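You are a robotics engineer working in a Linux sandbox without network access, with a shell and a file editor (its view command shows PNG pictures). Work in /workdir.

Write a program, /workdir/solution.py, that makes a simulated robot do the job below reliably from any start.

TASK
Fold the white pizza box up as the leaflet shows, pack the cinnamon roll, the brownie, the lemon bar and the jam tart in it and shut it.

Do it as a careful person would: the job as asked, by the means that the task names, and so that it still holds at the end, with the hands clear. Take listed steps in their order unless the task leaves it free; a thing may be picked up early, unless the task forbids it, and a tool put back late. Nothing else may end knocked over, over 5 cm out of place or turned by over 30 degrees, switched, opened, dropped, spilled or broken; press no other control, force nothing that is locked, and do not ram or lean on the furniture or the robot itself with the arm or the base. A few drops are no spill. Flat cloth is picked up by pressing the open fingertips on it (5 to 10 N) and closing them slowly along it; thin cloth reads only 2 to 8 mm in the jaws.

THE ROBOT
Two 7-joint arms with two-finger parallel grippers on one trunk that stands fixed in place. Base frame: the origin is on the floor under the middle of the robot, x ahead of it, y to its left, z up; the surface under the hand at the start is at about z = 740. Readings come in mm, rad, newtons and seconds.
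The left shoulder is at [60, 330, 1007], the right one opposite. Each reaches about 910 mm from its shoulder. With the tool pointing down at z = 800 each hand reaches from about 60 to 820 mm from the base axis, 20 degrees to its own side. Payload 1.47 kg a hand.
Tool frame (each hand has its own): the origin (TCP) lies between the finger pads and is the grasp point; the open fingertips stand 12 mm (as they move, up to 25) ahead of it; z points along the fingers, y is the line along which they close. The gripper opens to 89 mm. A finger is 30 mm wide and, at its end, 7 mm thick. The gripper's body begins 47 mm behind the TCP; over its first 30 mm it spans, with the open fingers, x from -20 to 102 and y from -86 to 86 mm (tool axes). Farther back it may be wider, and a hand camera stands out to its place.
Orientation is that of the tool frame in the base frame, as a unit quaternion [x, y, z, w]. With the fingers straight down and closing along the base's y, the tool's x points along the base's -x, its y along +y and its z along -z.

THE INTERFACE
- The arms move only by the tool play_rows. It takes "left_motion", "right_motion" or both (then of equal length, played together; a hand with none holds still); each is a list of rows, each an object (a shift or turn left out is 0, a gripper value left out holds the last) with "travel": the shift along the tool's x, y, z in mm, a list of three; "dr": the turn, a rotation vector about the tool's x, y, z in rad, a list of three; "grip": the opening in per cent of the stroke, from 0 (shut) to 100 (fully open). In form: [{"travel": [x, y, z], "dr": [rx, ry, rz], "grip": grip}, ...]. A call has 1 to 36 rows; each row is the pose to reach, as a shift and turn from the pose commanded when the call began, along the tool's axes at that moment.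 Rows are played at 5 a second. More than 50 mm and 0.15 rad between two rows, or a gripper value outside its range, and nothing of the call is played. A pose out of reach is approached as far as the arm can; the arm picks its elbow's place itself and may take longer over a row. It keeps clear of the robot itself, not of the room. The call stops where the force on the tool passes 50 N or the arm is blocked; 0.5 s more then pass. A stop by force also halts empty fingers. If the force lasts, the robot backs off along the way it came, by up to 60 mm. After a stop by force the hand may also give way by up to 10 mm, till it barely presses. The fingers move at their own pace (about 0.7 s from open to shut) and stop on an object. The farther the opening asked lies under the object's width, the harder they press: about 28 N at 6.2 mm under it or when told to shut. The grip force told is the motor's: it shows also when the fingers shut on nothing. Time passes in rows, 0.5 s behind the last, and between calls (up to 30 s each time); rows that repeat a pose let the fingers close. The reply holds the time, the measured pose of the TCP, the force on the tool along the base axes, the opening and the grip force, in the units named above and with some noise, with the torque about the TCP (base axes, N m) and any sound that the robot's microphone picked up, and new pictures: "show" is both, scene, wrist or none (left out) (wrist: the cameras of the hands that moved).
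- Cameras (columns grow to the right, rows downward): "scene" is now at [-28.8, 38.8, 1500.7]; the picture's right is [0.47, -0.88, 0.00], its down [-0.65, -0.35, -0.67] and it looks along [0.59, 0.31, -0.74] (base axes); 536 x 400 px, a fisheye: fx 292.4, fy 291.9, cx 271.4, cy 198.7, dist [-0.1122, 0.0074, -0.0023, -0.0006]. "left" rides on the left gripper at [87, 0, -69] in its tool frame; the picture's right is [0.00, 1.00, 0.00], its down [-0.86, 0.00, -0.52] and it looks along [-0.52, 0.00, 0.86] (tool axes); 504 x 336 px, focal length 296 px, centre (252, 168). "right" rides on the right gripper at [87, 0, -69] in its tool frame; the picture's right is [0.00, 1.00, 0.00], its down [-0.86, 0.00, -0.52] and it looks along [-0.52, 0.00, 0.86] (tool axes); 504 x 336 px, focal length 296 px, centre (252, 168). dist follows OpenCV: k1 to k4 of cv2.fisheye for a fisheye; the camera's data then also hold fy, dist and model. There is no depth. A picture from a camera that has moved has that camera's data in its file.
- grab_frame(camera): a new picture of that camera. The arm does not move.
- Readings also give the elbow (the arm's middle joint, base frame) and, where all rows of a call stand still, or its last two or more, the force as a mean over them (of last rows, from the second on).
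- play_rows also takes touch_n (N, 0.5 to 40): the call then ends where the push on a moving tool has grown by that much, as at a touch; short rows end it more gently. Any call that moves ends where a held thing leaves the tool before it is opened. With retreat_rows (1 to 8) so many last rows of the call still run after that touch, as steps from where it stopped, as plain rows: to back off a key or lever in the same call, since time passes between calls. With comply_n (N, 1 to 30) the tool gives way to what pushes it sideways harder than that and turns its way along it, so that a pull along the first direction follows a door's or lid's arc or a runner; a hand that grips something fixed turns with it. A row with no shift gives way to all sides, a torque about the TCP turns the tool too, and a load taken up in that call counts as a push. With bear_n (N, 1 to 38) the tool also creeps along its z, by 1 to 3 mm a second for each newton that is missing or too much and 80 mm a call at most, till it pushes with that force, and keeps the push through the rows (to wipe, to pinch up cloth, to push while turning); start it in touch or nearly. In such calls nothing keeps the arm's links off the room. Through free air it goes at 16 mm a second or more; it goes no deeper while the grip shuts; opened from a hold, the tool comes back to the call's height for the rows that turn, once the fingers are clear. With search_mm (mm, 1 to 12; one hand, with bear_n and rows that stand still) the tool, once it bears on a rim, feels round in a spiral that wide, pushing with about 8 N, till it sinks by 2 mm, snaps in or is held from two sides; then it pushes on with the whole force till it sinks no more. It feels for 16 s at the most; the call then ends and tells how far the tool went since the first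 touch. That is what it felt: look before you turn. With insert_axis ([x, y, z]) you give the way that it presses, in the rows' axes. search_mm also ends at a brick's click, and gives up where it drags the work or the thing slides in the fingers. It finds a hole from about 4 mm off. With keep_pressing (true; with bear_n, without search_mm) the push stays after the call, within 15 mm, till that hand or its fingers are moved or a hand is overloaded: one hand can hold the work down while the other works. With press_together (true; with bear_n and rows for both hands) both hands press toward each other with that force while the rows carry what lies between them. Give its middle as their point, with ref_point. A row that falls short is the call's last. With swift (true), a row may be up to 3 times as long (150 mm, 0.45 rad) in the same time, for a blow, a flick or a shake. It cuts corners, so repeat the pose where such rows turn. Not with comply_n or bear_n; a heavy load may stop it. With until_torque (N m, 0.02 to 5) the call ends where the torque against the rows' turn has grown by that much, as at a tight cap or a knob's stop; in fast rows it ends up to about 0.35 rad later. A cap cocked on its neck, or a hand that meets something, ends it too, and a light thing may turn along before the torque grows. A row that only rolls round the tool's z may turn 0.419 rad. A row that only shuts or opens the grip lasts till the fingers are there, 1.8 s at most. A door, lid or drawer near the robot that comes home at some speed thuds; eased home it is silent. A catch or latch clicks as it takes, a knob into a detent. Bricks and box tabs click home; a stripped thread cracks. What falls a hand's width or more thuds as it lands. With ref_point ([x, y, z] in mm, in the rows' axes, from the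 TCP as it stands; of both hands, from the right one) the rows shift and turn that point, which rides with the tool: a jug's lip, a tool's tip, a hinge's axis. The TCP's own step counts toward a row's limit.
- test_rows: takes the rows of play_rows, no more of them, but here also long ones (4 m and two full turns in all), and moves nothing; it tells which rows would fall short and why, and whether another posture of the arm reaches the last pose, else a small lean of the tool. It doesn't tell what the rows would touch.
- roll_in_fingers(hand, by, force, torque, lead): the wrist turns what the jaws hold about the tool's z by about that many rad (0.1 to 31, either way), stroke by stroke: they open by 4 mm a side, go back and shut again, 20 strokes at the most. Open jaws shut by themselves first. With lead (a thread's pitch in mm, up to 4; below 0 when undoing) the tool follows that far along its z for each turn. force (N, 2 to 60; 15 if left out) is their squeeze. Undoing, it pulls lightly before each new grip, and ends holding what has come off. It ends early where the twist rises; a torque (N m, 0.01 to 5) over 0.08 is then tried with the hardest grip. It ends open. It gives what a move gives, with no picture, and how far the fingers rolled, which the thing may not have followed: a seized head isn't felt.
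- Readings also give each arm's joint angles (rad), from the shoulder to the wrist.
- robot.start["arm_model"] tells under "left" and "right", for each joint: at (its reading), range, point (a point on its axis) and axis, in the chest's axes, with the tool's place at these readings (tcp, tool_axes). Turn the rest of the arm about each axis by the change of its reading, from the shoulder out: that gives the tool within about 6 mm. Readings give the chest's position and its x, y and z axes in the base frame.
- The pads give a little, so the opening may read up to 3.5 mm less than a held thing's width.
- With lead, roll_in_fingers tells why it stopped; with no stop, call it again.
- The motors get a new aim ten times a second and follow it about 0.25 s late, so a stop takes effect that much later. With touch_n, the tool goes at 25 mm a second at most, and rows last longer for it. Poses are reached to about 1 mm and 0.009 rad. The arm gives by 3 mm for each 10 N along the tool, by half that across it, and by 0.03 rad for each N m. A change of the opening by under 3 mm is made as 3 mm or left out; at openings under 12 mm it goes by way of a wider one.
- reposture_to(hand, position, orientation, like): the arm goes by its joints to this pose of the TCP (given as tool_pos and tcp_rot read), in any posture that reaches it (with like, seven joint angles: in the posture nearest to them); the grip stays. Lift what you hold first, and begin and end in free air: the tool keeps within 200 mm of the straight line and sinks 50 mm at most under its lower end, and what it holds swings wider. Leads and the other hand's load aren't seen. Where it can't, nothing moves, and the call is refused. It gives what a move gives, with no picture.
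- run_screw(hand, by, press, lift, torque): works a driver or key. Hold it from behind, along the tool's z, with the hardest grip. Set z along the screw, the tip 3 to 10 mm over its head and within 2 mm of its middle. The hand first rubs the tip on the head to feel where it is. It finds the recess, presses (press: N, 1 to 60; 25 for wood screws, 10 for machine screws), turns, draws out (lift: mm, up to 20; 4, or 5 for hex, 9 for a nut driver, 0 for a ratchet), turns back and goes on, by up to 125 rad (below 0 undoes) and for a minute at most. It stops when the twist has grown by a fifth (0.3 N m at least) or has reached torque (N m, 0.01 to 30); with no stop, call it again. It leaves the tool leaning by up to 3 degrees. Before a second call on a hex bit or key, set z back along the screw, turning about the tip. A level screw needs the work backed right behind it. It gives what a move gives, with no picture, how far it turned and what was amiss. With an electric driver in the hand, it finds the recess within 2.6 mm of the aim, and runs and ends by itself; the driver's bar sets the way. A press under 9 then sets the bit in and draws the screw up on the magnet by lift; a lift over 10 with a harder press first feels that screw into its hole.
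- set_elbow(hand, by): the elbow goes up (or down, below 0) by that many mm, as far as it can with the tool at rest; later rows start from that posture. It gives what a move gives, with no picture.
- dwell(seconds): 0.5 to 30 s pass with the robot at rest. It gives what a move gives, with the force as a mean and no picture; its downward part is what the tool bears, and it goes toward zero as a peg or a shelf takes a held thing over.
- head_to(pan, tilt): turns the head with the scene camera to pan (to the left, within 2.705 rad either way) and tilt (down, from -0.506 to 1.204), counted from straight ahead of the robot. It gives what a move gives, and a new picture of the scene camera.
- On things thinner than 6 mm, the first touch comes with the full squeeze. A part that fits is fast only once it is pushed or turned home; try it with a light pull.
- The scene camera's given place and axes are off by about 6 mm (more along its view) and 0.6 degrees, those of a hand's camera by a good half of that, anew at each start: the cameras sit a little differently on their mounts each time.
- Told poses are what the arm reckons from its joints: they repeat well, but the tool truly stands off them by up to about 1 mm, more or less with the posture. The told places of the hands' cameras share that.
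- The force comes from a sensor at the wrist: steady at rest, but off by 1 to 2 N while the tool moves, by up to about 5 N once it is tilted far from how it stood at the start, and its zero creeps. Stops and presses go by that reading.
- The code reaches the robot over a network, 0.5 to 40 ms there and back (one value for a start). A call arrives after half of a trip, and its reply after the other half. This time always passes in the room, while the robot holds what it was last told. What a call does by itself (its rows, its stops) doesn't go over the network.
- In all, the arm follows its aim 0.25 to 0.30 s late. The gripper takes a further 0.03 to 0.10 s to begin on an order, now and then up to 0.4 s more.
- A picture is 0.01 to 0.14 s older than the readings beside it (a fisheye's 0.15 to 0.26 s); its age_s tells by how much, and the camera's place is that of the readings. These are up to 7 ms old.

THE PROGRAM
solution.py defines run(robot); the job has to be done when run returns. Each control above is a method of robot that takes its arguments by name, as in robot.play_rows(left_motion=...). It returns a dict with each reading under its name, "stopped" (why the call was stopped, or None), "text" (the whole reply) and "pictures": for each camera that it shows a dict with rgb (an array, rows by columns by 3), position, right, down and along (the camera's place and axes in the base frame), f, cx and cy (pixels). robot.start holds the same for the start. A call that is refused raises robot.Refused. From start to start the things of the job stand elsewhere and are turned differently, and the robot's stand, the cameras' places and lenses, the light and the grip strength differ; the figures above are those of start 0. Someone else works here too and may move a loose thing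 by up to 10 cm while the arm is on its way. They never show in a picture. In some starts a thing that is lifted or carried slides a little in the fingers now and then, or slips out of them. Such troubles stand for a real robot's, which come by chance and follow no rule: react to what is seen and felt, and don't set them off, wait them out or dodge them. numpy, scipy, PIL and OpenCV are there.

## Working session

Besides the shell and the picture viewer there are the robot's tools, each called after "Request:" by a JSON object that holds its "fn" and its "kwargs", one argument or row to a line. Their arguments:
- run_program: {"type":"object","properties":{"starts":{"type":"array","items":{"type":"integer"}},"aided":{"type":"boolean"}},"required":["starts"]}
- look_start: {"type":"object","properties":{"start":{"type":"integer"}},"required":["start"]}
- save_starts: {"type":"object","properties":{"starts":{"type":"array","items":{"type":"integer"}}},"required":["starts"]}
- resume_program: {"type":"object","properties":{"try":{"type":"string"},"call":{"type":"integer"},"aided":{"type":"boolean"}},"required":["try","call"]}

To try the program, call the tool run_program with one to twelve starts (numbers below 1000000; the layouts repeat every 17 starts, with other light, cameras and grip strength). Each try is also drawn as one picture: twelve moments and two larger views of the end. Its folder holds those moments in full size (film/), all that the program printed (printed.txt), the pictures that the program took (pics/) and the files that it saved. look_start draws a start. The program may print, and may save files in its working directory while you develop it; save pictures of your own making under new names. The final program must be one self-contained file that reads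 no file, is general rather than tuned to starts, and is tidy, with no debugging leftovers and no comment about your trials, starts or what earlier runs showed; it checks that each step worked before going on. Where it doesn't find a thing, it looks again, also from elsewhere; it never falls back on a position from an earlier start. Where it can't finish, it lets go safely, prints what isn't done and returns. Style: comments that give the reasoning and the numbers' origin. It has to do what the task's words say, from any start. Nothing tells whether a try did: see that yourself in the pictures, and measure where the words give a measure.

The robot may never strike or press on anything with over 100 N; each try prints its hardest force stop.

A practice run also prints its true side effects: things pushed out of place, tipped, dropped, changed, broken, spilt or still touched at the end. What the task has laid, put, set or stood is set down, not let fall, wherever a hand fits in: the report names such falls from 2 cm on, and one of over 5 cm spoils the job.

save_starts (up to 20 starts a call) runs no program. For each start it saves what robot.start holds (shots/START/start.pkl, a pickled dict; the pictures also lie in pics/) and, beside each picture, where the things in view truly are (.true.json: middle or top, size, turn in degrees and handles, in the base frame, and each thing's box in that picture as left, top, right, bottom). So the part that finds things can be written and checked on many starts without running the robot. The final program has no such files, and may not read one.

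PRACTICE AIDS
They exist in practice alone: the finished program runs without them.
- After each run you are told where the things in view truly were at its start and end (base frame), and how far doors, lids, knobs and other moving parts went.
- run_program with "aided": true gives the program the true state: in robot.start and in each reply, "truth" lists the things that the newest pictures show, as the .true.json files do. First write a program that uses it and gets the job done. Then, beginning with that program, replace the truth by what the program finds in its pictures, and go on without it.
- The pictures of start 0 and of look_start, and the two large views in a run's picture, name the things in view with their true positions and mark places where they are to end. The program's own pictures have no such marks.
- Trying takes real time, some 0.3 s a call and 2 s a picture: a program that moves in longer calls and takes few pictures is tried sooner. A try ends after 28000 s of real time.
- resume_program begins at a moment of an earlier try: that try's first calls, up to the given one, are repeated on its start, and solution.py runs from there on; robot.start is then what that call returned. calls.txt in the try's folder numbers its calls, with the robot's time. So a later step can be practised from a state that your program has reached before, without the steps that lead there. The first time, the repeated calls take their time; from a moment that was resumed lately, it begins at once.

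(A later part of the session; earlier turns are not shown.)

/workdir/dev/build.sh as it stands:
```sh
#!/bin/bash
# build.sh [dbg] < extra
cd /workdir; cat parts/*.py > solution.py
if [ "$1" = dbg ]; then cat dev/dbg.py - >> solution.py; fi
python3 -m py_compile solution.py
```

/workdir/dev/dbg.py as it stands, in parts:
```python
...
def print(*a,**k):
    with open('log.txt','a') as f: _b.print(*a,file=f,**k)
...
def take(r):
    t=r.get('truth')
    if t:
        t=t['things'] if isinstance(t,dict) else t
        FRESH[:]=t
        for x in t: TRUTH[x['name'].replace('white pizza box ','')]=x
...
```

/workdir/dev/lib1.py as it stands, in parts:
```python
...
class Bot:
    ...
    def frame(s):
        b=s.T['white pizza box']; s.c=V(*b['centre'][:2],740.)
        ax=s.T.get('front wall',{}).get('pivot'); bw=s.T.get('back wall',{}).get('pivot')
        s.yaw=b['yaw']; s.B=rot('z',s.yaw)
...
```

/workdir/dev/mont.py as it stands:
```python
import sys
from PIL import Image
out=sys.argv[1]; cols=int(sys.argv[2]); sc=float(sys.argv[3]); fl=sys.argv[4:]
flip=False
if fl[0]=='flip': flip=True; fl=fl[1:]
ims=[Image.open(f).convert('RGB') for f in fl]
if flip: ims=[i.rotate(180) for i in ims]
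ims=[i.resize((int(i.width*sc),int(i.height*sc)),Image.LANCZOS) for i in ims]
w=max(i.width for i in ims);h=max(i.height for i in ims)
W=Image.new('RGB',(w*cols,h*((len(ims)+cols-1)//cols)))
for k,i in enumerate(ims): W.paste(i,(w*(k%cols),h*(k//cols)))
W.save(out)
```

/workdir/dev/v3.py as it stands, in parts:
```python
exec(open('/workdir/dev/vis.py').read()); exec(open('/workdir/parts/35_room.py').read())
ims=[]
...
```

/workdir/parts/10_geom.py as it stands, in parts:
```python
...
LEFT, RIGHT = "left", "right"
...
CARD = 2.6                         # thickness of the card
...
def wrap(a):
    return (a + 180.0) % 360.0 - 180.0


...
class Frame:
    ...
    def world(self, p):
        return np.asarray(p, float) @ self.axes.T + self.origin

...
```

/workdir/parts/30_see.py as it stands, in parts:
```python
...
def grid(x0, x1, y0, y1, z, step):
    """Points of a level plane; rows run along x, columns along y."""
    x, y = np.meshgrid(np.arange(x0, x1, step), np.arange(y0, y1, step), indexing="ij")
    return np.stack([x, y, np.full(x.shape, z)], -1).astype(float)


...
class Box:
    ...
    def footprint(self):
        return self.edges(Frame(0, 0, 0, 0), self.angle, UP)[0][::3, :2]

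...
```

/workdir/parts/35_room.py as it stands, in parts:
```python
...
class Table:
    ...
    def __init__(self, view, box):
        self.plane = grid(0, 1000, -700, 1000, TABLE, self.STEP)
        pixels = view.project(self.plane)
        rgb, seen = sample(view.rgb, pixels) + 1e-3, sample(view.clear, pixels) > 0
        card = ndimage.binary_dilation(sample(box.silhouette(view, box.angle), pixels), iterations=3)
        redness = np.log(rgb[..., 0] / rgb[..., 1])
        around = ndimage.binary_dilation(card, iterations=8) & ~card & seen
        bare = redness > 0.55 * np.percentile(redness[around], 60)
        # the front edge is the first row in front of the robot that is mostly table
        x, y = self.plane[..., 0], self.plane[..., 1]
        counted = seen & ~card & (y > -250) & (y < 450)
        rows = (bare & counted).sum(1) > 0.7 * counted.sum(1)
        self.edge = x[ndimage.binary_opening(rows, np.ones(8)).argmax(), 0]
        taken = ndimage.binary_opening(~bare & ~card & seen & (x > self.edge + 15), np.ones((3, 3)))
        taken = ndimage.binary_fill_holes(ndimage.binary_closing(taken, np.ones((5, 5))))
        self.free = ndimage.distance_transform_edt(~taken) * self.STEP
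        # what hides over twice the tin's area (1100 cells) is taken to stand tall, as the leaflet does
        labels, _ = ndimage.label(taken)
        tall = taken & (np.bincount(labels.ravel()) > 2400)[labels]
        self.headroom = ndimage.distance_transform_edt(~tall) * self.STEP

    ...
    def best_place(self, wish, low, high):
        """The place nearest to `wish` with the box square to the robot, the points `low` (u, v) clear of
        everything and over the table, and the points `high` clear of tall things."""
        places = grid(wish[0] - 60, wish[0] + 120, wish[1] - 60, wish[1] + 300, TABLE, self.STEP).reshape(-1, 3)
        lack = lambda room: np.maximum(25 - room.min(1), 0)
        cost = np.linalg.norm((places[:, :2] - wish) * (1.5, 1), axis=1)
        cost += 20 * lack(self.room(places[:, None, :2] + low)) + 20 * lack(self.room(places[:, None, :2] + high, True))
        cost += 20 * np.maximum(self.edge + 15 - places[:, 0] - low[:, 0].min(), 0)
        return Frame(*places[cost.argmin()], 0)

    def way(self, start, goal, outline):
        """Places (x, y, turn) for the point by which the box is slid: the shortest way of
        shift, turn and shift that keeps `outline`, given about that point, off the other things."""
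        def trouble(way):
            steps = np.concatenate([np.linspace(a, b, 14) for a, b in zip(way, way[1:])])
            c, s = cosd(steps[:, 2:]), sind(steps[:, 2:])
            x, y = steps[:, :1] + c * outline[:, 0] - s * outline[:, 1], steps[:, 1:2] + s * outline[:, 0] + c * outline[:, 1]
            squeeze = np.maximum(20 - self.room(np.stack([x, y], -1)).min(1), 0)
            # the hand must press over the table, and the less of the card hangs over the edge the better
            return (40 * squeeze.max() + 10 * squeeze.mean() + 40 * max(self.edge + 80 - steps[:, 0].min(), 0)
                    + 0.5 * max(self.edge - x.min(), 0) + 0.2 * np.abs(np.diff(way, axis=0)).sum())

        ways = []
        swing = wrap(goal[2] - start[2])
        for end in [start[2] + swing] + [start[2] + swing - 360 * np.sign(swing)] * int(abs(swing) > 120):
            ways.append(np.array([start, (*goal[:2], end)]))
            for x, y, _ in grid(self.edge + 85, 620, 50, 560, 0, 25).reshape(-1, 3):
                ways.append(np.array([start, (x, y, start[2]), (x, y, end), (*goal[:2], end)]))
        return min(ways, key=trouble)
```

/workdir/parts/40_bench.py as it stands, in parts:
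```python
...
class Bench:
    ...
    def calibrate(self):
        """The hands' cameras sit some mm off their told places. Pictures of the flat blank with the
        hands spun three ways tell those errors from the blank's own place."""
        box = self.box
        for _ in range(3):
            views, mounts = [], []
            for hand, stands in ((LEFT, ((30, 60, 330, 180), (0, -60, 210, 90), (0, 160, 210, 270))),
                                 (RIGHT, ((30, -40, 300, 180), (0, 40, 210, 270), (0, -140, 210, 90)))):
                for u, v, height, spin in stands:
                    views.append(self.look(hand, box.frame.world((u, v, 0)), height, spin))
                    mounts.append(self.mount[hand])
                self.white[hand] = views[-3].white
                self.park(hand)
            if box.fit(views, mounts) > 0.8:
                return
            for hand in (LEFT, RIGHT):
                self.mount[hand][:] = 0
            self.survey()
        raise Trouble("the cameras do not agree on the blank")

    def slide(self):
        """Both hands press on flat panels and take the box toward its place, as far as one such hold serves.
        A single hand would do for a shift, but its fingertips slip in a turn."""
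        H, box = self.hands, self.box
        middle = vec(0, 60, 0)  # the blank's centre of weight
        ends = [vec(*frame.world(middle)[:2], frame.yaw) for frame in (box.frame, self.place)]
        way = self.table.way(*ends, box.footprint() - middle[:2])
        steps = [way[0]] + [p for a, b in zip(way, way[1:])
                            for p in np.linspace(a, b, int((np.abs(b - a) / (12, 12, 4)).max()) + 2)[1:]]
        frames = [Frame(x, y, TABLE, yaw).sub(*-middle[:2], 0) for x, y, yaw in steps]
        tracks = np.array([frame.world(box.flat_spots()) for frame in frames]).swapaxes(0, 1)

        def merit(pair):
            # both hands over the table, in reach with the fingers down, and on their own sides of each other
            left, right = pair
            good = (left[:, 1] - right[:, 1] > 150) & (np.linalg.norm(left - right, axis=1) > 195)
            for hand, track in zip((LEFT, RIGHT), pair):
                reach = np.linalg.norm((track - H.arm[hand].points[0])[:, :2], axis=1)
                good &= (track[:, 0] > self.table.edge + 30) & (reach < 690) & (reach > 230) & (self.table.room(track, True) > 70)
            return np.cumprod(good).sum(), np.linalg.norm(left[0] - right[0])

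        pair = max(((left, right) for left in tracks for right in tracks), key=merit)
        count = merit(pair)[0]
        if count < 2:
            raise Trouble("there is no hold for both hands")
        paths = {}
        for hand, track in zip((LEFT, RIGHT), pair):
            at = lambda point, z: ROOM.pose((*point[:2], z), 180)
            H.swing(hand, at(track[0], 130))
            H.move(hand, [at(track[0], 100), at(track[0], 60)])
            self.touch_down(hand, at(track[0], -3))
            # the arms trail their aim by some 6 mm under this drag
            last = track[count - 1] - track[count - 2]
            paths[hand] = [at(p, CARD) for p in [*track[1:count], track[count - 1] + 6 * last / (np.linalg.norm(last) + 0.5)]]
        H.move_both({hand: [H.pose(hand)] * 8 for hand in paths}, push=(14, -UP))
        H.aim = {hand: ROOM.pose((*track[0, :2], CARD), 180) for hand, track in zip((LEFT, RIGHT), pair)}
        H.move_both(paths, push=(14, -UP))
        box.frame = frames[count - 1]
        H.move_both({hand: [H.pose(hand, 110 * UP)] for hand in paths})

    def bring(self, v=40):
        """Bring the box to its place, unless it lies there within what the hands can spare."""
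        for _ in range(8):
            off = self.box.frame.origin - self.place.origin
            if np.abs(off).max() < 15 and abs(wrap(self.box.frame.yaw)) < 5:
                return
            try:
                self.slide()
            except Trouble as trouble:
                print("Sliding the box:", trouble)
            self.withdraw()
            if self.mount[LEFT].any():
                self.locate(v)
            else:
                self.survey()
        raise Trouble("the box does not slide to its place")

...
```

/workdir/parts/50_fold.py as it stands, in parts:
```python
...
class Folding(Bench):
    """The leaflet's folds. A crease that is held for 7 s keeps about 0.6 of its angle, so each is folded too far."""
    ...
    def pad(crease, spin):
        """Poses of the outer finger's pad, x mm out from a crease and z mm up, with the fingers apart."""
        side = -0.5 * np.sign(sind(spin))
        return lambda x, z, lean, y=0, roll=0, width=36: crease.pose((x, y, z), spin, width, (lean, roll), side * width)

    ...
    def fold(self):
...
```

Request:
{"fn": "run_program", "kwargs": {
  "starts": [4,7],
  "aided": true
}}

```text
start 4: the program ran to its end; ended at 278 s after 161 calls; force stops 4, the hardest at 66 N; side effects: none; picture: runs/041_start4/film.png
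truly, at the start (base frame, mm): white pizza box middle [411.0, 188.0, 741.0], turned 171.0 degrees; cinnamon roll middle [561.0, -176.0, 758.0], turned 3.0 degrees; white pizza box inside top [411.0, 186.0, 743.0], turned 171.0 degrees; brownie middle [637.0, -258.0, 755.0], turned 8.0 degrees; lemon bar middle [566.0, -262.0, 755.0], turned -1.0 degrees; jam tart middle [633.0, -172.0, 754.0], turned 3.0 degrees; baking tin middle [599.0, -217.0, 744.0], turned 3.0 degrees; white pizza box back wall middle [394.0, 79.0, 741.0], turned to -0.0 degrees (shut 90.0, open 0.0); white pizza box left side middle [515.0, 171.0, 741.0], turned to 0.0 degrees (shut 90.0, open 0.0); white pizza box left back ear middle [498.0, 63.0, 741.0], turned to 0.0 degrees (shut 90.0, open 0.0); white pizza box right side middle [307.0, 204.0, 741.0], turned to -0.0 degrees (shut 90.0, open 0.0); white pizza box right back ear middle [290.0, 96.0, 741.0], turned to 0.0 degrees (shut 90.0, open 0.0); white pizza box front wall middle [429.0, 297.0, 741.0], turned to -0.0 degrees (shut 90.0, open 0.0); white pizza box lid middle [377.0, -25.0, 741.0], turned to -0.0 degrees (shut 90.0, open 0.0); white pizza box left lid wing middle [471.0, -43.0, 741.0], turned to 0.0 degrees (shut 90.0, open 0.0); white pizza box left front ear middle [533.0, 282.0, 741.0], turned to -0.0 degrees (shut 90.0, open 0.0)
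truly, at the end (base frame, mm): white pizza box middle [426.0, 179.0, 742.0], turned 4.0 degrees; cinnamon roll middle [561.0, -176.0, 758.0], turned 3.0 degrees; white pizza box inside top [426.0, 180.0, 743.0], turned 4.0 degrees; brownie middle [637.0, -258.0, 755.0], turned 8.0 degrees; lemon bar middle [566.0, -262.0, 755.0], turned -1.0 degrees; jam tart middle [633.0, -172.0, 754.0], turned 3.0 degrees; white pizza box back wall middle [418.0, 289.0, 742.0], turned to -0.0 degrees (shut 90.0, open 0.0); white pizza box left back ear middle [313.0, 280.0, 742.0], turned to 0.2 degrees (shut 90.0, open 0.0); white pizza box left side middle [321.0, 170.0, 742.0], turned to 0.0 degrees (shut 90.0, open 0.0); white pizza box right back ear middle [522.0, 296.0, 742.0], turned to 0.5 degrees (shut 90.0, open 0.0); white pizza box right side middle [531.0, 187.0, 742.0], turned to 0.0 degrees (shut 90.0, open 0.0); white pizza box lid middle [409.0, 393.0, 741.0], turned to 0.0 degrees (shut 90.0, open 0.0); white pizza box left lid wing middle [314.0, 389.0, 742.0], turned to 0.1 degrees (shut 90.0, open 0.0); white pizza box front wall middle [435.0, 69.0, 742.0], turned to -0.0 degrees (shut 90.0, open 0.0); white pizza box left front ear middle [330.0, 58.0, 742.0], turned to 0.1 degrees (shut 90.0, open 0.0); white pizza box right lid wing middle [504.0, 404.0, 742.0], turned to 0.1 degrees (shut 90.0, open 0.0)
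truly, parts that move: white pizza box back wall turns from 90 (shut) to 0 (open) degrees: -0 at the start, -0 to 0.1 on the way, -0 at the end; white pizza box left side turns from 90 (shut) to 0 (open) degrees: 0 at the start, 0 to 0.1 on the way, 0 at the end; white pizza box left back ear turns from 90 (shut) to 0 (open) degrees: 0 at the start, 0 to 0.2 on the way, 0.2 at the end; white pizza box right side turns from 90 (shut) to 0 (open) degrees: -0 at the start, -0 to 0.1 on the way, 0 at the end; white pizza box right back ear turns from 90 (shut) to 0 (open) degrees: 0 at the start, 0 to 0.5 on the way, 0.5 at the end; white pizza box front wall turns from 90 (shut) to 0 (open) degrees: -0 at the start, -0 to -0 on the way, -0 at the end; white pizza box lid turns from 90 (shut) to 0 (open) degrees: -0 at the start, -0 to 0.1 on the way, 0 at the end; white pizza box left lid wing turns from 90 (shut) to 0 (open) degrees: 0 at the start, 0 to 0.1 on the way, 0.1 at the end

start 7: the program ran to its end; ended at 271 s after 155 calls; force stops 0; side effects: none; picture: runs/041_start7/film.png
truly, at the start (base frame, mm): white pizza box middle [512.0, 219.0, 741.0], turned 51.0 degrees; cinnamon roll middle [588.0, -63.0, 758.0], turned -18.0 degrees; white pizza box inside top [511.0, 220.0, 743.0], turned 51.0 degrees; brownie middle [630.0, -167.0, 755.0], turned -13.0 degrees; lemon bar middle [562.0, -145.0, 755.0], turned -22.0 degrees; jam tart middle [657.0, -85.0, 754.0], turned -18.0 degrees; white pizza box back wall middle [426.0, 288.0, 741.0], turned to -0.0 degrees (shut 90.0, open 0.0); white pizza box left back ear middle [361.0, 205.0, 741.0], turned to 0.0 degrees (shut 90.0, open 0.0); white pizza box left side middle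 [447.0, 137.0, 741.0], turned to 0.0 degrees (shut 90.0, open 0.0); white pizza box right back ear middle [492.0, 369.0, 741.0], turned to 0.0 degrees (shut 90.0, open 0.0); white pizza box right side middle [578.0, 301.0, 741.0], turned to -0.0 degrees (shut 90.0, open 0.0); white pizza box lid middle [344.0, 353.0, 741.0], turned to -0.0 degrees (shut 90.0, open 0.0); baking tin middle [609.0, -115.0, 744.0], turned -18.0 degrees; white pizza box left lid wing middle [282.0, 281.0, 741.0], turned to 0.0 degrees (shut 90.0, open 0.0); white pizza box right lid wing middle [401.0, 429.0, 741.0], turned to 0.0 degrees (shut 90.0, open 0.0); white pizza box front wall middle [599.0, 150.0, 741.0], turned to -0.0 degrees (shut 90.0, open 0.0)
truly, at the end (base frame, mm): white pizza box middle [470.0, 182.0, 742.0], turned 2.0 degrees; cinnamon roll middle [588.0, -63.0, 758.0], turned -18.0 degrees; white pizza box inside top [470.0, 183.0, 743.0], turned 2.0 degrees; brownie middle [630.0, -167.0, 755.0], turned -13.0 degrees; lemon bar middle [562.0, -145.0, 755.0], turned -22.0 degrees; jam tart middle [657.0, -85.0, 754.0], turned -18.0 degrees; white pizza box left side middle [387.0, 179.0, 765.0], turned to 85.7 degrees (shut 90.0, open 0.0); white pizza box left back ear middle [378.0, 288.0, 764.0], turned to -11.6 degrees (shut 90.0, open 0.0); white pizza box back wall middle [466.0, 292.0, 742.0], turned to 0.0 degrees (shut 90.0, open 0.0); white pizza box left front ear middle [384.0, 67.0, 765.0], turned to -11.7 degrees (shut 90.0, open 0.0); white pizza box right side middle [575.0, 185.0, 742.0], turned to 0.0 degrees (shut 90.0, open 0.0); white pizza box front wall middle [473.0, 71.0, 742.0], turned to 0.0 degrees (shut 90.0, open 0.0); white pizza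 box right back ear middle [571.0, 295.0, 742.0], turned to 0.0 degrees (shut 90.0, open 0.0); white pizza box wall top middle [474.0, 44.0, 742.0], turned to -0.0 degrees (shut 90.0, open 0.0); white pizza box lid middle [463.0, 397.0, 742.0], turned to -0.0 degrees (shut 90.0, open 0.0); white pizza box right front ear middle [578.0, 73.0, 742.0], turned to 0.0 degrees (shut 90.0, open 0.0)
truly, parts that move: white pizza box back wall turns from 90 (shut) to 0 (open) degrees: -0 at the start, -0 to -0 on the way, 0 at the end; white pizza box left back ear turns from 90 (shut) to 0 (open) degrees: 0 at the start, -27.7 to 0 on the way, -11.6 at the end; white pizza box left side turns from 90 (shut) to 0 (open) degrees: 0 at the start, 0 to 146.1 on the way, 85.7 at the end; white pizza box right back ear turns from 90 (shut) to 0 (open) degrees: 0 at the start, 0 to 0 on the way, 0 at the end; white pizza box right side turns from 90 (shut) to 0 (open) degrees: -0 at the start, -0 to -0 on the way, 0 at the end; white pizza box lid turns from 90 (shut) to 0 (open) degrees: -0 at the start, -0 to -0 on the way, -0 at the end; white pizza box left lid wing turns from 90 (shut) to 0 (open) degrees: 0 at the start, 0 to 0 on the way, 0 at the end; white pizza box right lid wing turns from 90 (shut) to 0 (open) degrees: 0 at the start, -0.1 to 0 on the way, 0 at the end
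```

```bash
cd /workdir; cut -c1-170 runs/041*/log.txt; grep -h slide runs/041_start7/calls.log | cut -c1-190| head -14
```

```text
[7 t=14] survey q=1.00 [409.5 191.3] 170.9 err [-1.9  3.5] -0.0 
place [430. 180. 740.] edge 270.0
[24 t=52] survey q=1.00 [428.8 237.5] 110.6 err [1.  2.3] 0.0 
     32 slide:663 t=69 gap 99 l tip [100.4  -7.8   3.5] F [-0.1  0.3  1.1] w 0.0 g 17 r tip [-106.7   -1.1    3.2] F [-0.8  0.5  1.8] w 0.0 g 19 STOP stopped in row 3 (le
Sliding the box: stopped in row 3 (left hand): the force on the tool passed its limit at 50 N (the readings are from after the stop); the commanded pose is now the measur
[41 t=84] survey q=1.00 [430.4 236.2] 109.9 err [1.6 2.4] -0.1 
[58 t=117] survey q=0.97 [440.7 211.7] 88.0 err [1.5 2.5] 0.1 
     66 slide:663 t=136 gap 181 l tip [110.2  99.1   3.5] F [ 0.1 -0.1  0. ] w 0.0 g 18 r tip [-113.2 -110.     3.6] F [ 0.1 -0.4  0.1] w 0.0 g 20 STOP stopped in row 3 (
Sliding the box: stopped in row 3 (left hand): the force on the tool passed its limit at 66 N (the readings are from after the stop); the commanded pose is now the measur
[75 t=150] survey q=0.98 [443.8 209. ] 87.3 err [1.6 2.2] -0.0 
     83 slide:663 t=167 gap 184 l tip [111.8  93.6   3.5] F [1.  2.1 5.3] w 0.0 g 19 r tip [-119.6 -105.8    3.4] F [-0.1  0.1  0.6] w 0.0 g 20 STOP stopped in row 4 (lef
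Sliding the box: stopped in row 4 (left hand): the force on the tool passed its limit at 61 N (the readings are from after the stop); the commanded pose is now the measur
[92 t=182] survey q=0.98 [447.  204.8] 85.8 err [1.8 2.6] 0.1 
[109 t=216] survey q=0.99 [440.1 183.3] 19.7 err [0.7 2.9] -0.2 
     117 slide:663 t=233 gap 326 l tip [ 13.5 316.4   3.5] F [-2.3  0.1  5.1] w 0.0 g 18 r tip [  -4.3 -164.8    3.5] F [ 0.1 -0.3  0.1] w 0.0 g 19 STOP stopped in row 3 
Sliding the box: stopped in row 3 (left hand): the force on the tool passed its limit at 55 N (the readings are from after the stop); the commanded pose is now the measur
[126 t=248] survey q=0.99 [435.6 183.1] 17.9 err [0.6 3.1] -0.1 
[143 t=278] survey q=0.99 [426.9 181.6] 4.5 err [0.9 3. ] -0.1 
TROUBLE the box does not slide to its place
[7 t=13] survey q=0.96 [514.7 217.7] 51.2 err [ 2.3 -1.1] -0.2 
place [465. 180. 740.] edge 320.0
[25 t=46] survey q=0.99 [470.5 187.3] 8.0 err [-0.1 -1.7] -0.3 
[42 t=79] survey q=1.00 [468.3 180.2] 1.0 err [ 0.1 -2. ] -0.3 
[62 t=119] calibrate q=0.98 [468.6 182.1] 1.9 err [ 0.6 -0.1] 0.6 
{'scene': array([-1.1,  3. , -1.4, -0.5,  0. ,  0.4]), 'left': array([-2.4, -0.9, -3.2, -0.1,  0.2, -1. ]), 'right': array([ 1.1, -1.2,  3.9,  0.3,  0.4, -0.5])}
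[70 t=136] hold q=1.00 [470.2 183.6] 1.9 err [1.4 1.6] 0.6 
[87 t=170] locate q=1.00 [468.9 181.4] 2.1 err [ 0.1 -0.4] 0.7 ns=-0/0
[95 t=186] hold q=1.00 [470.5 183.4] 2.1 err [1.5 1.6] 0.7 ns=1/0
[112 t=220] locate q=1.00 [469.1 181.7] 2.2 err [-0.1  0.1] 0.6 ns=-0/0
[120 t=236] hold q=1.00 [471.1 183.1] 2.2 err [1.5 1.7] 0.4 ns=1/0
[137 t=271] locate q=0.91 [470.  181.6] 2.4 err [0.2 0. ] 0.6 ns=87/86
8 slide:655 t=16 gap 501 l tip [ 95.7 214.7 142.1] F [0.2 0.  0.1] w 88.8 g 0 q [ 0.  -0.3 -0.3  2.5 -0.1  0.9 -0.2] 
9 slide:656 t=18 gap 515 l tip [ 96.4 216.   59.9] F [0.2 0.3 0.1] w 0.0 g 22 
11 slide:655 t=23 gap 242 r tip [-105.1 -112.6  142. ] F [-0.5 -0.3 -0.1] w 88.8 g 0 q [ 0.9  0.6 -0.3  1.5  0.2  1.1  0.6] 
12 slide:656 t=24 gap 246 r tip [-106.3 -113.3   59.7] F [-0.2 -0.  -0.1] w 0.0 g 21 
14 slide:661 t=30 gap 240 l tip [ 96.7 215.1   1.9] F [-3.7  3.2 12.6] w 0.0 g 20 r tip [-103.3 -113.5    2.6] F [-6.5  0.9 13.9] w 0.0 g 21 
15 slide:663 t=33 gap 215 l tip [172.3  70.9   1.8] F [-0.6  6.2 13.6] w 0.0 g 20 r tip [-210.2   29.2    2.6] F [ 0.6 -3.9 12.2] w 0.0 g 21 
16 slide:665 t=34 gap 197 l tip [168.7  71.  104. ] F [-0.   0.6 -0.7] w 0.0 g 21 r tip [-214.1   31.4  103. ] F [ 0.1 -0.  -0.2] w 0.0 g 21 
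26 slide:655 t=48 gap 517 l tip [ -0.3 317.  142.3] F [ 0.3 -0.   0.1] w 88.4 g 0 q [-0.1 -0.1 -0.3  2.4 -0.   0.9 -0.4] 
27 slide:656 t=49 gap 530 l tip [  0.3 315.8  60.1] F [0.3 0.1 0. ] w 0.0 g 22 
29 slide:655 t=55 gap 294 r tip [   0.1 -166.1  130.4] F [-0.2 -0.1 -0.1] w 0.0 g 21 q [ 0.9  0.4 -0.3  1.8  0.1  1.   0.6] 
30 slide:656 t=57 gap 320 r tip [  -0.3 -161.7   59.8] F [-0.5 -0.  -0.7] w 0.0 g 21 
32 slide:661 t=63 gap 316 l tip [ -0.1 317.    2.1] F [-5.4 -1.7 13.8] w 0.0 g 21 r tip [   0.9 -163.4    2.7] F [-4.8 -3.4 14.2] w 0.0 g 21 
33 slide:663 t=64 gap 313 l tip [ 42.7 307.8   2. ] F [-4.4  1.5 10.8] w 0.0 g 21 r tip [ -27.2 -167.5    2.8] F [ 6.4  0.3 13.4] w 0.0 g 21 
34 slide:665 t=66 gap 319 l tip [ 42.8 305.9 106.5] F [ 0.3  0.1 -0.4] w 0.0 g 22 r tip [ -33.9 -168.5  100.9] F [-0.2 -0.1 -0.2] w 0.0 g 22 
```

```bash
cd /workdir; grep -h "slide" runs/041_start4/calls.log | grep -v ":65[56]\|:665" | cut -c1-150; sed -n '/calibrate q/,$p' runs/041_start7/calls.log | grep "lift_edge\|act:\|hold:.*l tip.*F .* 2[0-9]" | sed 's/ l tip.* r tip/ r/' | cut -c1-130; grep -h "lift_edge" runs/022_start2/calls.log | head -5 | sed 's/ l tip.* r tip/ r/'
```

```text
14 slide:661 t=30 gap 189 l tip [ 105.3 -112.8    3.1] F [ 4.5 -0.2 12.3] w 0.0 g 18 r tip [-106.4  110.5    2.8] F [ 3.3  5.9 13.8] w 0.0 g 18 
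15 slide:663 t=37 gap 100 l tip [-170.2 -130.7    3.6] F [ 4.3 -4.  12.8] w 0.0 g 19 r tip [60.2 67.3  2.9] F [-6.9  3.2 14.5] w 0.0 g 18 
31 slide:661 t=68 gap 98 l tip [103.9  -0.4   3.2] F [ 2.3  4.8 14.1] w 0.0 g 18 r tip [-104.7   -1.1    2.8] F [-3.4  5.2 13.9] w 0.0 g 18 
32 slide:663 t=69 gap 99 l tip [100.4  -7.8   3.5] F [-0.1  0.3  1.1] w 0.0 g 17 r tip [-106.7   -1.1    3.2] F [-0.8  0.5  1.8] w 0.0 g 19 STOP stopp
48 slide:661 t=100 gap 99 l tip [105.2  -0.4   3.3] F [ 3.   4.4 13.5] w 0.0 g 18 r tip [-104.6   -1.3    2.9] F [-3.4  4.4 12.9] w 0.0 g 18 
49 slide:663 t=104 gap 46 l tip [ -6.7 -99.2   3.9] F [ 6.9  2.1 12.7] w 0.0 g 20 r tip [-97.4  86.6   2.9] F [-4.8 -5.6 13.7] w 0.0 g 18 
65 slide:661 t=134 gap 176 l tip [105.3 109.8   3.2] F [ 0.9  5.2 14.6] w 0.0 g 18 r tip [-104.8 -114.4    2.7] F [-5.   4.3 14.3] w 0.0 g 18 
66 slide:663 t=136 gap 181 l tip [110.2  99.1   3.5] F [ 0.1 -0.1  0. ] w 0.0 g 18 r tip [-113.2 -110.     3.6] F [ 0.1 -0.4  0.1] w 0.0 g 20 STOP sto
82 slide:661 t=166 gap 175 l tip [104.9 109.9   3. ] F [ 1.1  3.9 12.1] w 0.0 g 17 r tip [-105.1 -113.9    2.9] F [-3.4  3.9 13.4] w 0.0 g 18 
83 slide:663 t=167 gap 184 l tip [111.8  93.6   3.5] F [1.  2.1 5.3] w 0.0 g 19 r tip [-119.6 -105.8    3.4] F [-0.1  0.1  0.6] w 0.0 g 20 STOP stoppe
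99 slide:661 t=197 gap 175 l tip [104.8 110.5   3.2] F [ 0.9  5.8 14.4] w 0.0 g 18 r tip [-104.9 -114.3    2.8] F [-5.   3.6 13.8] w 0.0 g 18 
100 slide:663 t=202 gap 136 l tip [ 91.  -87.3   3.5] F [ 4.8  3.1 12.1] w 0.0 g 18 r tip [-143.3  112.3    0.3] F [-3.7 -4.2 10.8] w 0.0 g 20 
116 slide:661 t=232 gap 325 l tip [  0.5 316.5   3.4] F [-5.1 -0.1 13.9] w 0.0 g 18 r tip [  -0.5 -164.3    2.8] F [-5.2 -2.8 14.2] w 0.0 g 18 
117 slide:663 t=233 gap 326 l tip [ 13.5 316.4   3.5] F [-2.3  0.1  5.1] w 0.0 g 18 r tip [  -4.3 -164.8    3.5] F [ 0.1 -0.3  0.1] w 0.0 g 19 STOP st
133 slide:661 t=264 gap 324 l tip [  0.5 316.1   3.4] F [-4.9  0.  14.1] w 0.0 g 18 r tip [   1.1 -164.8    2.8] F [-4.7 -3.  14. ] w 0.0 g 18 
134 slide:663 t=266 gap 314 l tip [ 96.9 298.8   3.5] F [-5.5  1.9 13. ] w 0.0 g 18 r tip [ -53.6 -155.7    3. ] F [ 6.2 -1.6 13.1] w 0.0 g 18 
64 hold:696 t=124 gap 498 l tip [ 40.1  15.3 110.3] F [-0.4  0.1  0.2] w 0.0 g 21 
67 hold:697 t=130 gap 79 l tip [40.2 15.  59.6] F [-0.7  0.4  0.4] w 0.0 g 21 
69 hold:702 t=135 gap 62 l tip [39.8 15.5  7.3] F [ 3.5 -1.4 26.2] w 0.0 g 21 
70 hold:704 t=136 gap 62 l tip [39.7 15.5  7.3] F [ 3.8 -1.3 26.2] w 0.0 g 21 
71 lift_edge:751 t=138 gap 90 r [-117.6   -9.8    4.3] F [-0.1  0.6  0.1] w 35.7 g 0 
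72 lift_edge:752 t=139 gap 88 r [-118.3   -9.6    2.2] F [-6.2 -0.6  2.6] w 36.8 g 3 
73 lift_edge:754 t=141 gap 86 r [-117.6   -9.3    2. ] F [-10.8  -2.4   4.8] w 37.6 g 5 
74 lift_edge:758 t=143 gap 59 r [-79.6 -11.3  22.5] F [-0.1  0.1 -0.4] w 35.7 g 0 
75 lift_edge:760 t=144 gap 77 r [-103.9  -12.5   22.5] F [ 0.   0.  -0.6] w 35.7 g 0 
76 act:780 t=145 gap 108 r [-118.9   -9.3    8.5] F [-0.4  0.2 -0.7] w 35.7 g 0 
77 act:781 t=146 gap 93 r [-104.4   -9.5   17.2] F [-0.1  0.4 -0.5] w 35.7 g 0 
78 act:784 t=150 gap 47 r [-39.  -11.1  22.2] F [-0.4  0.1 -0.6] w 23.5 g 0 
79 act:786 t=157 gap 46 l tip [37.5 14.   7.4] F [ 2.3 -0.4 25.2] w 0.0 g 21 
80 act:788 t=159 gap 71 r [-93.4 -29.6  99. ] F [-0.  -0.3 -0.4] w 36.3 g 0 
89 hold:696 t=174 gap 497 l tip [ 40.2  15.4 109.7] F [-0.3  0.3  0. ] w 0.0 g 22 
92 hold:697 t=179 gap 83 l tip [39.8 14.9 60.6] F [0.1 0.4 0.1] w 0.0 g 22 
94 hold:702 t=184 gap 64 l tip [39.6 15.4  7.4] F [ 4.3 -1.5 26.2] w 0.0 g 20 
95 hold:704 t=186 gap 64 l tip [39.6 15.4  7.4] F [ 4.1 -1.2 26.3] w 0.0 g 21 
96 lift_edge:751 t=187 gap 89 r [-117.8   -9.     4.3] F [ 0.   0.2 -0.3] w 36.3 g 0 
97 lift_edge:752 t=189 gap 89 r [-118.1  -10.     2.1] F [-6.2 -1.3  3.3] w 37.6 g 3 
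98 lift_edge:754 t=190 gap 87 r [-117.5  -10.3    2.2] F [-12.   -3.7   5.6] w 38.9 g 6 
99 lift_edge:758 t=192 gap 59 r [-79.  -11.3  22.7] F [-0.3 -0.1 -0.4] w 36.3 g 0 
100 lift_edge:760 t=193 gap 76 r [-102.8  -11.5   22.4] F [ 0.1 -0.1  0.1] w 36.3 g 0 
101 act:780 t=194 gap 109 r [-119.1  -10.1    9. ] F [-0.3  0.6 -0.5] w 36.3 g 0 
102 act:781 t=196 gap 92 r [-104.    -9.5   17. ] F [-0.2  0.2 -0.5] w 36.3 g 0 
103 act:784 t=199 gap 47 r [-39.3 -10.   22.9] F [-0.1  0.1 -0.5] w 23.5 g 0 
104 act:786 t=207 gap 47 l tip [37.5 13.6  7.5] F [ 2.3 -0.3 25.7] w 0.0 g 22 
105 act:788 t=209 gap 71 r [-93.  -30.   98.7] F [-0.1  0.1 -0.3] w 36.3 g 0 
114 hold:696 t=224 gap 497 l tip [ 39.3  15.3 109.9] F [-0.3  0.3  0.2] w 0.0 g 22 
117 hold:697 t=230 gap 82 l tip [40.2 15.6 60.2] F [-0.1  0.4  0.5] w 0.0 g 22 
119 hold:702 t=235 gap 64 l tip [40.6 14.6  7.4] F [ 4.2 -2.  26.5] w 0.0 g 20 
120 hold:704 t=236 gap 64 l tip [40.6 14.6  7.4] F [ 4.  -1.8 26.7] w 0.0 g 21 
121 lift_edge:751 t=238 gap 90 r [-117.8  -10.1    3.8] F [ 0.   0.1 -0.5] w 36.3 g 0 
122 lift_edge:752 t=240 gap 87 r [-113.3   -9.8    2.3] F [-0.9 -0.2  1.2] w 36.3 g 1 
123 lift_edge:754 t=241 gap 82 r [-110.7   -9.5    2.5] F [-9.4 -2.6  5.7] w 38.4 g 5 
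124 lift_edge:758 t=243 gap 70 r [-104.4  -10.4   23.4] F [-13.   -2.2   0.8] w 38.9 g 7 
125 lift_edge:760 t=244 gap 82 r [-118.7  -10.7   26.5] F [-0.2  0.  -0.4] w 36.3 g 0 
126 act:780 t=245 gap 106 r [-117.    -9.6    9.6] F [-0.2  0.3 -0.3] w 36.3 g 0 
127 act:781 t=246 gap 98 r [-109.5  -10.6   14.8] F [-5.4 -0.5 -1.1] w 37.6 g 2 
128 act:784 t=250 gap 53 r [-43.5  -8.8  30. ] F [-9.  -3.8 12.1] w 24.8 g 3 
129 act:786 t=257 gap 52 r [-42.1  -8.4  28.4] F [-6.1 -2.4  8.7] w 24.4 g 2 
130 act:788 t=260 gap 71 r [-93.  -29.2  98.5] F [-0.  -0.2 -0.5] w 35.9 g 0 
5 lift_edge:224 t=29 gap 96 r [-117.7   -9.8    3.7] F [0.1 0.4 0. ] w 35.5 
6 lift_edge:225 t=30 gap 93 r [-114.    -9.7    3.9] F [-1.  -0.1  2.3] w 36.0 
7 lift_edge:227 t=32 gap 87 r [-109.4   -9.8    3.5] F [-11.3  -2.8   6.6] w 37.9 
8 lift_edge:229 t=34 gap 78 r [-100.7  -11.2   26.3] F [-10.4  -0.9  -0.2] w 37.6 
9 lift_edge:231 t=35 gap 93 r [-117.7  -10.3   28.8] F [ 0.1 -0.1 -0.2] w 35.5 
```

```bash
cd /workdir; ls runs/041_start7/pics/*.png | tail -8 | tr '\n' ' '; python3 dev/mont.py dev/a.png 3 1.25 $(ls runs/041_start7/pics/*.png | tail -3)
```

```text
runs/041_start7/pics/083_right.png runs/041_start7/pics/088_right.png runs/041_start7/pics/101_right.png runs/041_start7/pics/122_left.png runs/041_start7/pics/132_right.png runs/041_start7/pics/153_left.png runs/041_start7/pics/164_right.png runs/041_start7/pics/184_left.png 
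```

View /workdir/dev/a.png

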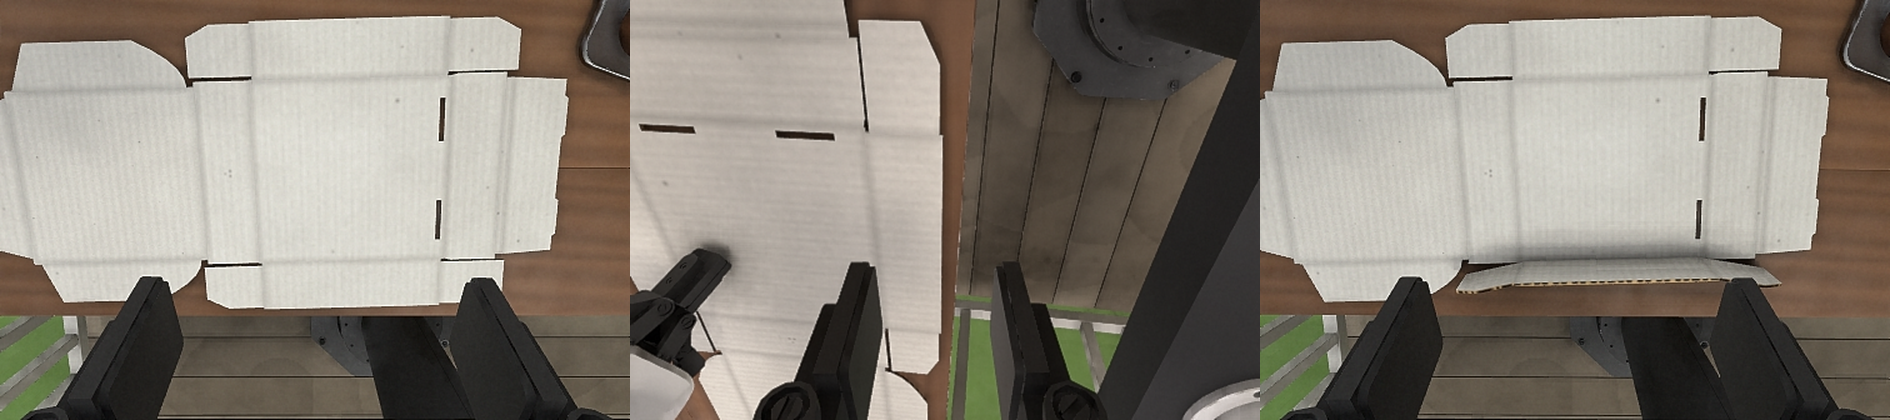

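```bash
cd /workdir; python3 - <<'E'
s=open('parts/35_room.py').read()
s=s.replace('''        # the front edge is the first row in front of the robot that is mostly table
''','''        # the front edge is the first row that is mostly table, less the 12 mm that the board's front face adds
''').replace("np.ones(8)).argmax(), 0]","np.ones(8)).argmax(), 0] + 12").replace("(x > self.edge + 15)","(x > self.edge)")
s=s.replace("self.edge + 15 - places[:, 0]","self.edge + 25 - places[:, 0]").replace("self.edge + 80 -","self.edge + 70 -").replace("grid(self.edge + 85,","grid(self.edge + 75,")
open('parts/35_room.py','w').write(s)
s=open('parts/40_bench.py').read()
s=s.replace("/ (12, 12, 4)).max()) + 2)[1:]]","/ (4, 4, 1.2)).max()) + 2)[1:]]").replace("self.table.edge + 30","self.table.edge + 20")
s=s.replace('''        steps = [way[0]] +''','''        # slowly: an arm that sets off fast dips into the table
        steps = [way[0]] +''')
s=s.replace('''            last = track[count - 1] - track[count - 2]
            paths[hand] = [at(p, CARD) for p in [*track[1:count], track[count - 1] + 6 * last / (np.linalg.norm(last) + 0.5)]]
''','''            last = track[count - 1] - track[count - 2]
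            beyond = [track[count - 1] + more * last / (np.linalg.norm(last) + 0.5) for more in (4, 8)]
            paths[hand] = [at(p, CARD) for p in [*track[1:count], *beyond]]
''').replace("by some 6 mm under","by some 8 mm under").replace("if count < 2:","if count < 3:")
s=s.replace('''((LEFT, ((30, 60, 330, 180), (0, -60, 210, 90), (0, 160, 210, 270))),
                                 (RIGHT, ((30, -40, 300, 180), (0, 40, 210, 270), (0, -140, 210, 90)))):
                for u, v, height, spin in stands:''','''((LEFT, ((20, 220, 260, 180), (20, -70, 260, 180), (0, 20, 220, 90), (0, 100, 220, 270))),
                                 (RIGHT, ((20, 60, 260, 180), (20, -130, 260, 180), (0, -30, 220, 270), (0, -90, 220, 90)))):
                for u, v, height, spin in stands:''').replace("views[-3].white","views[-4].white")
s=s.replace('''            if np.abs(off).max() < 15 and abs(wrap(self.box.frame.yaw)) < 5:
''','''            on_table = self.box.frame.world(np.pad(self.box.footprint(), ((0, 0), (0, 1))))[:, 0].min() > self.table.edge + 15
            if np.abs(off).max() < 15 and abs(wrap(self.box.frame.yaw)) < 5 and on_table:
''')
open('parts/40_bench.py','w').write(s)
E
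dev/build.sh dbg <<'E'
def run(robot):
  try:
    take(robot.start); J=Folding(robot)
    J.fold(); print(J.mount)
  except Trouble as e: print('TROUBLE',e)
E
```

```text
(no output)
```

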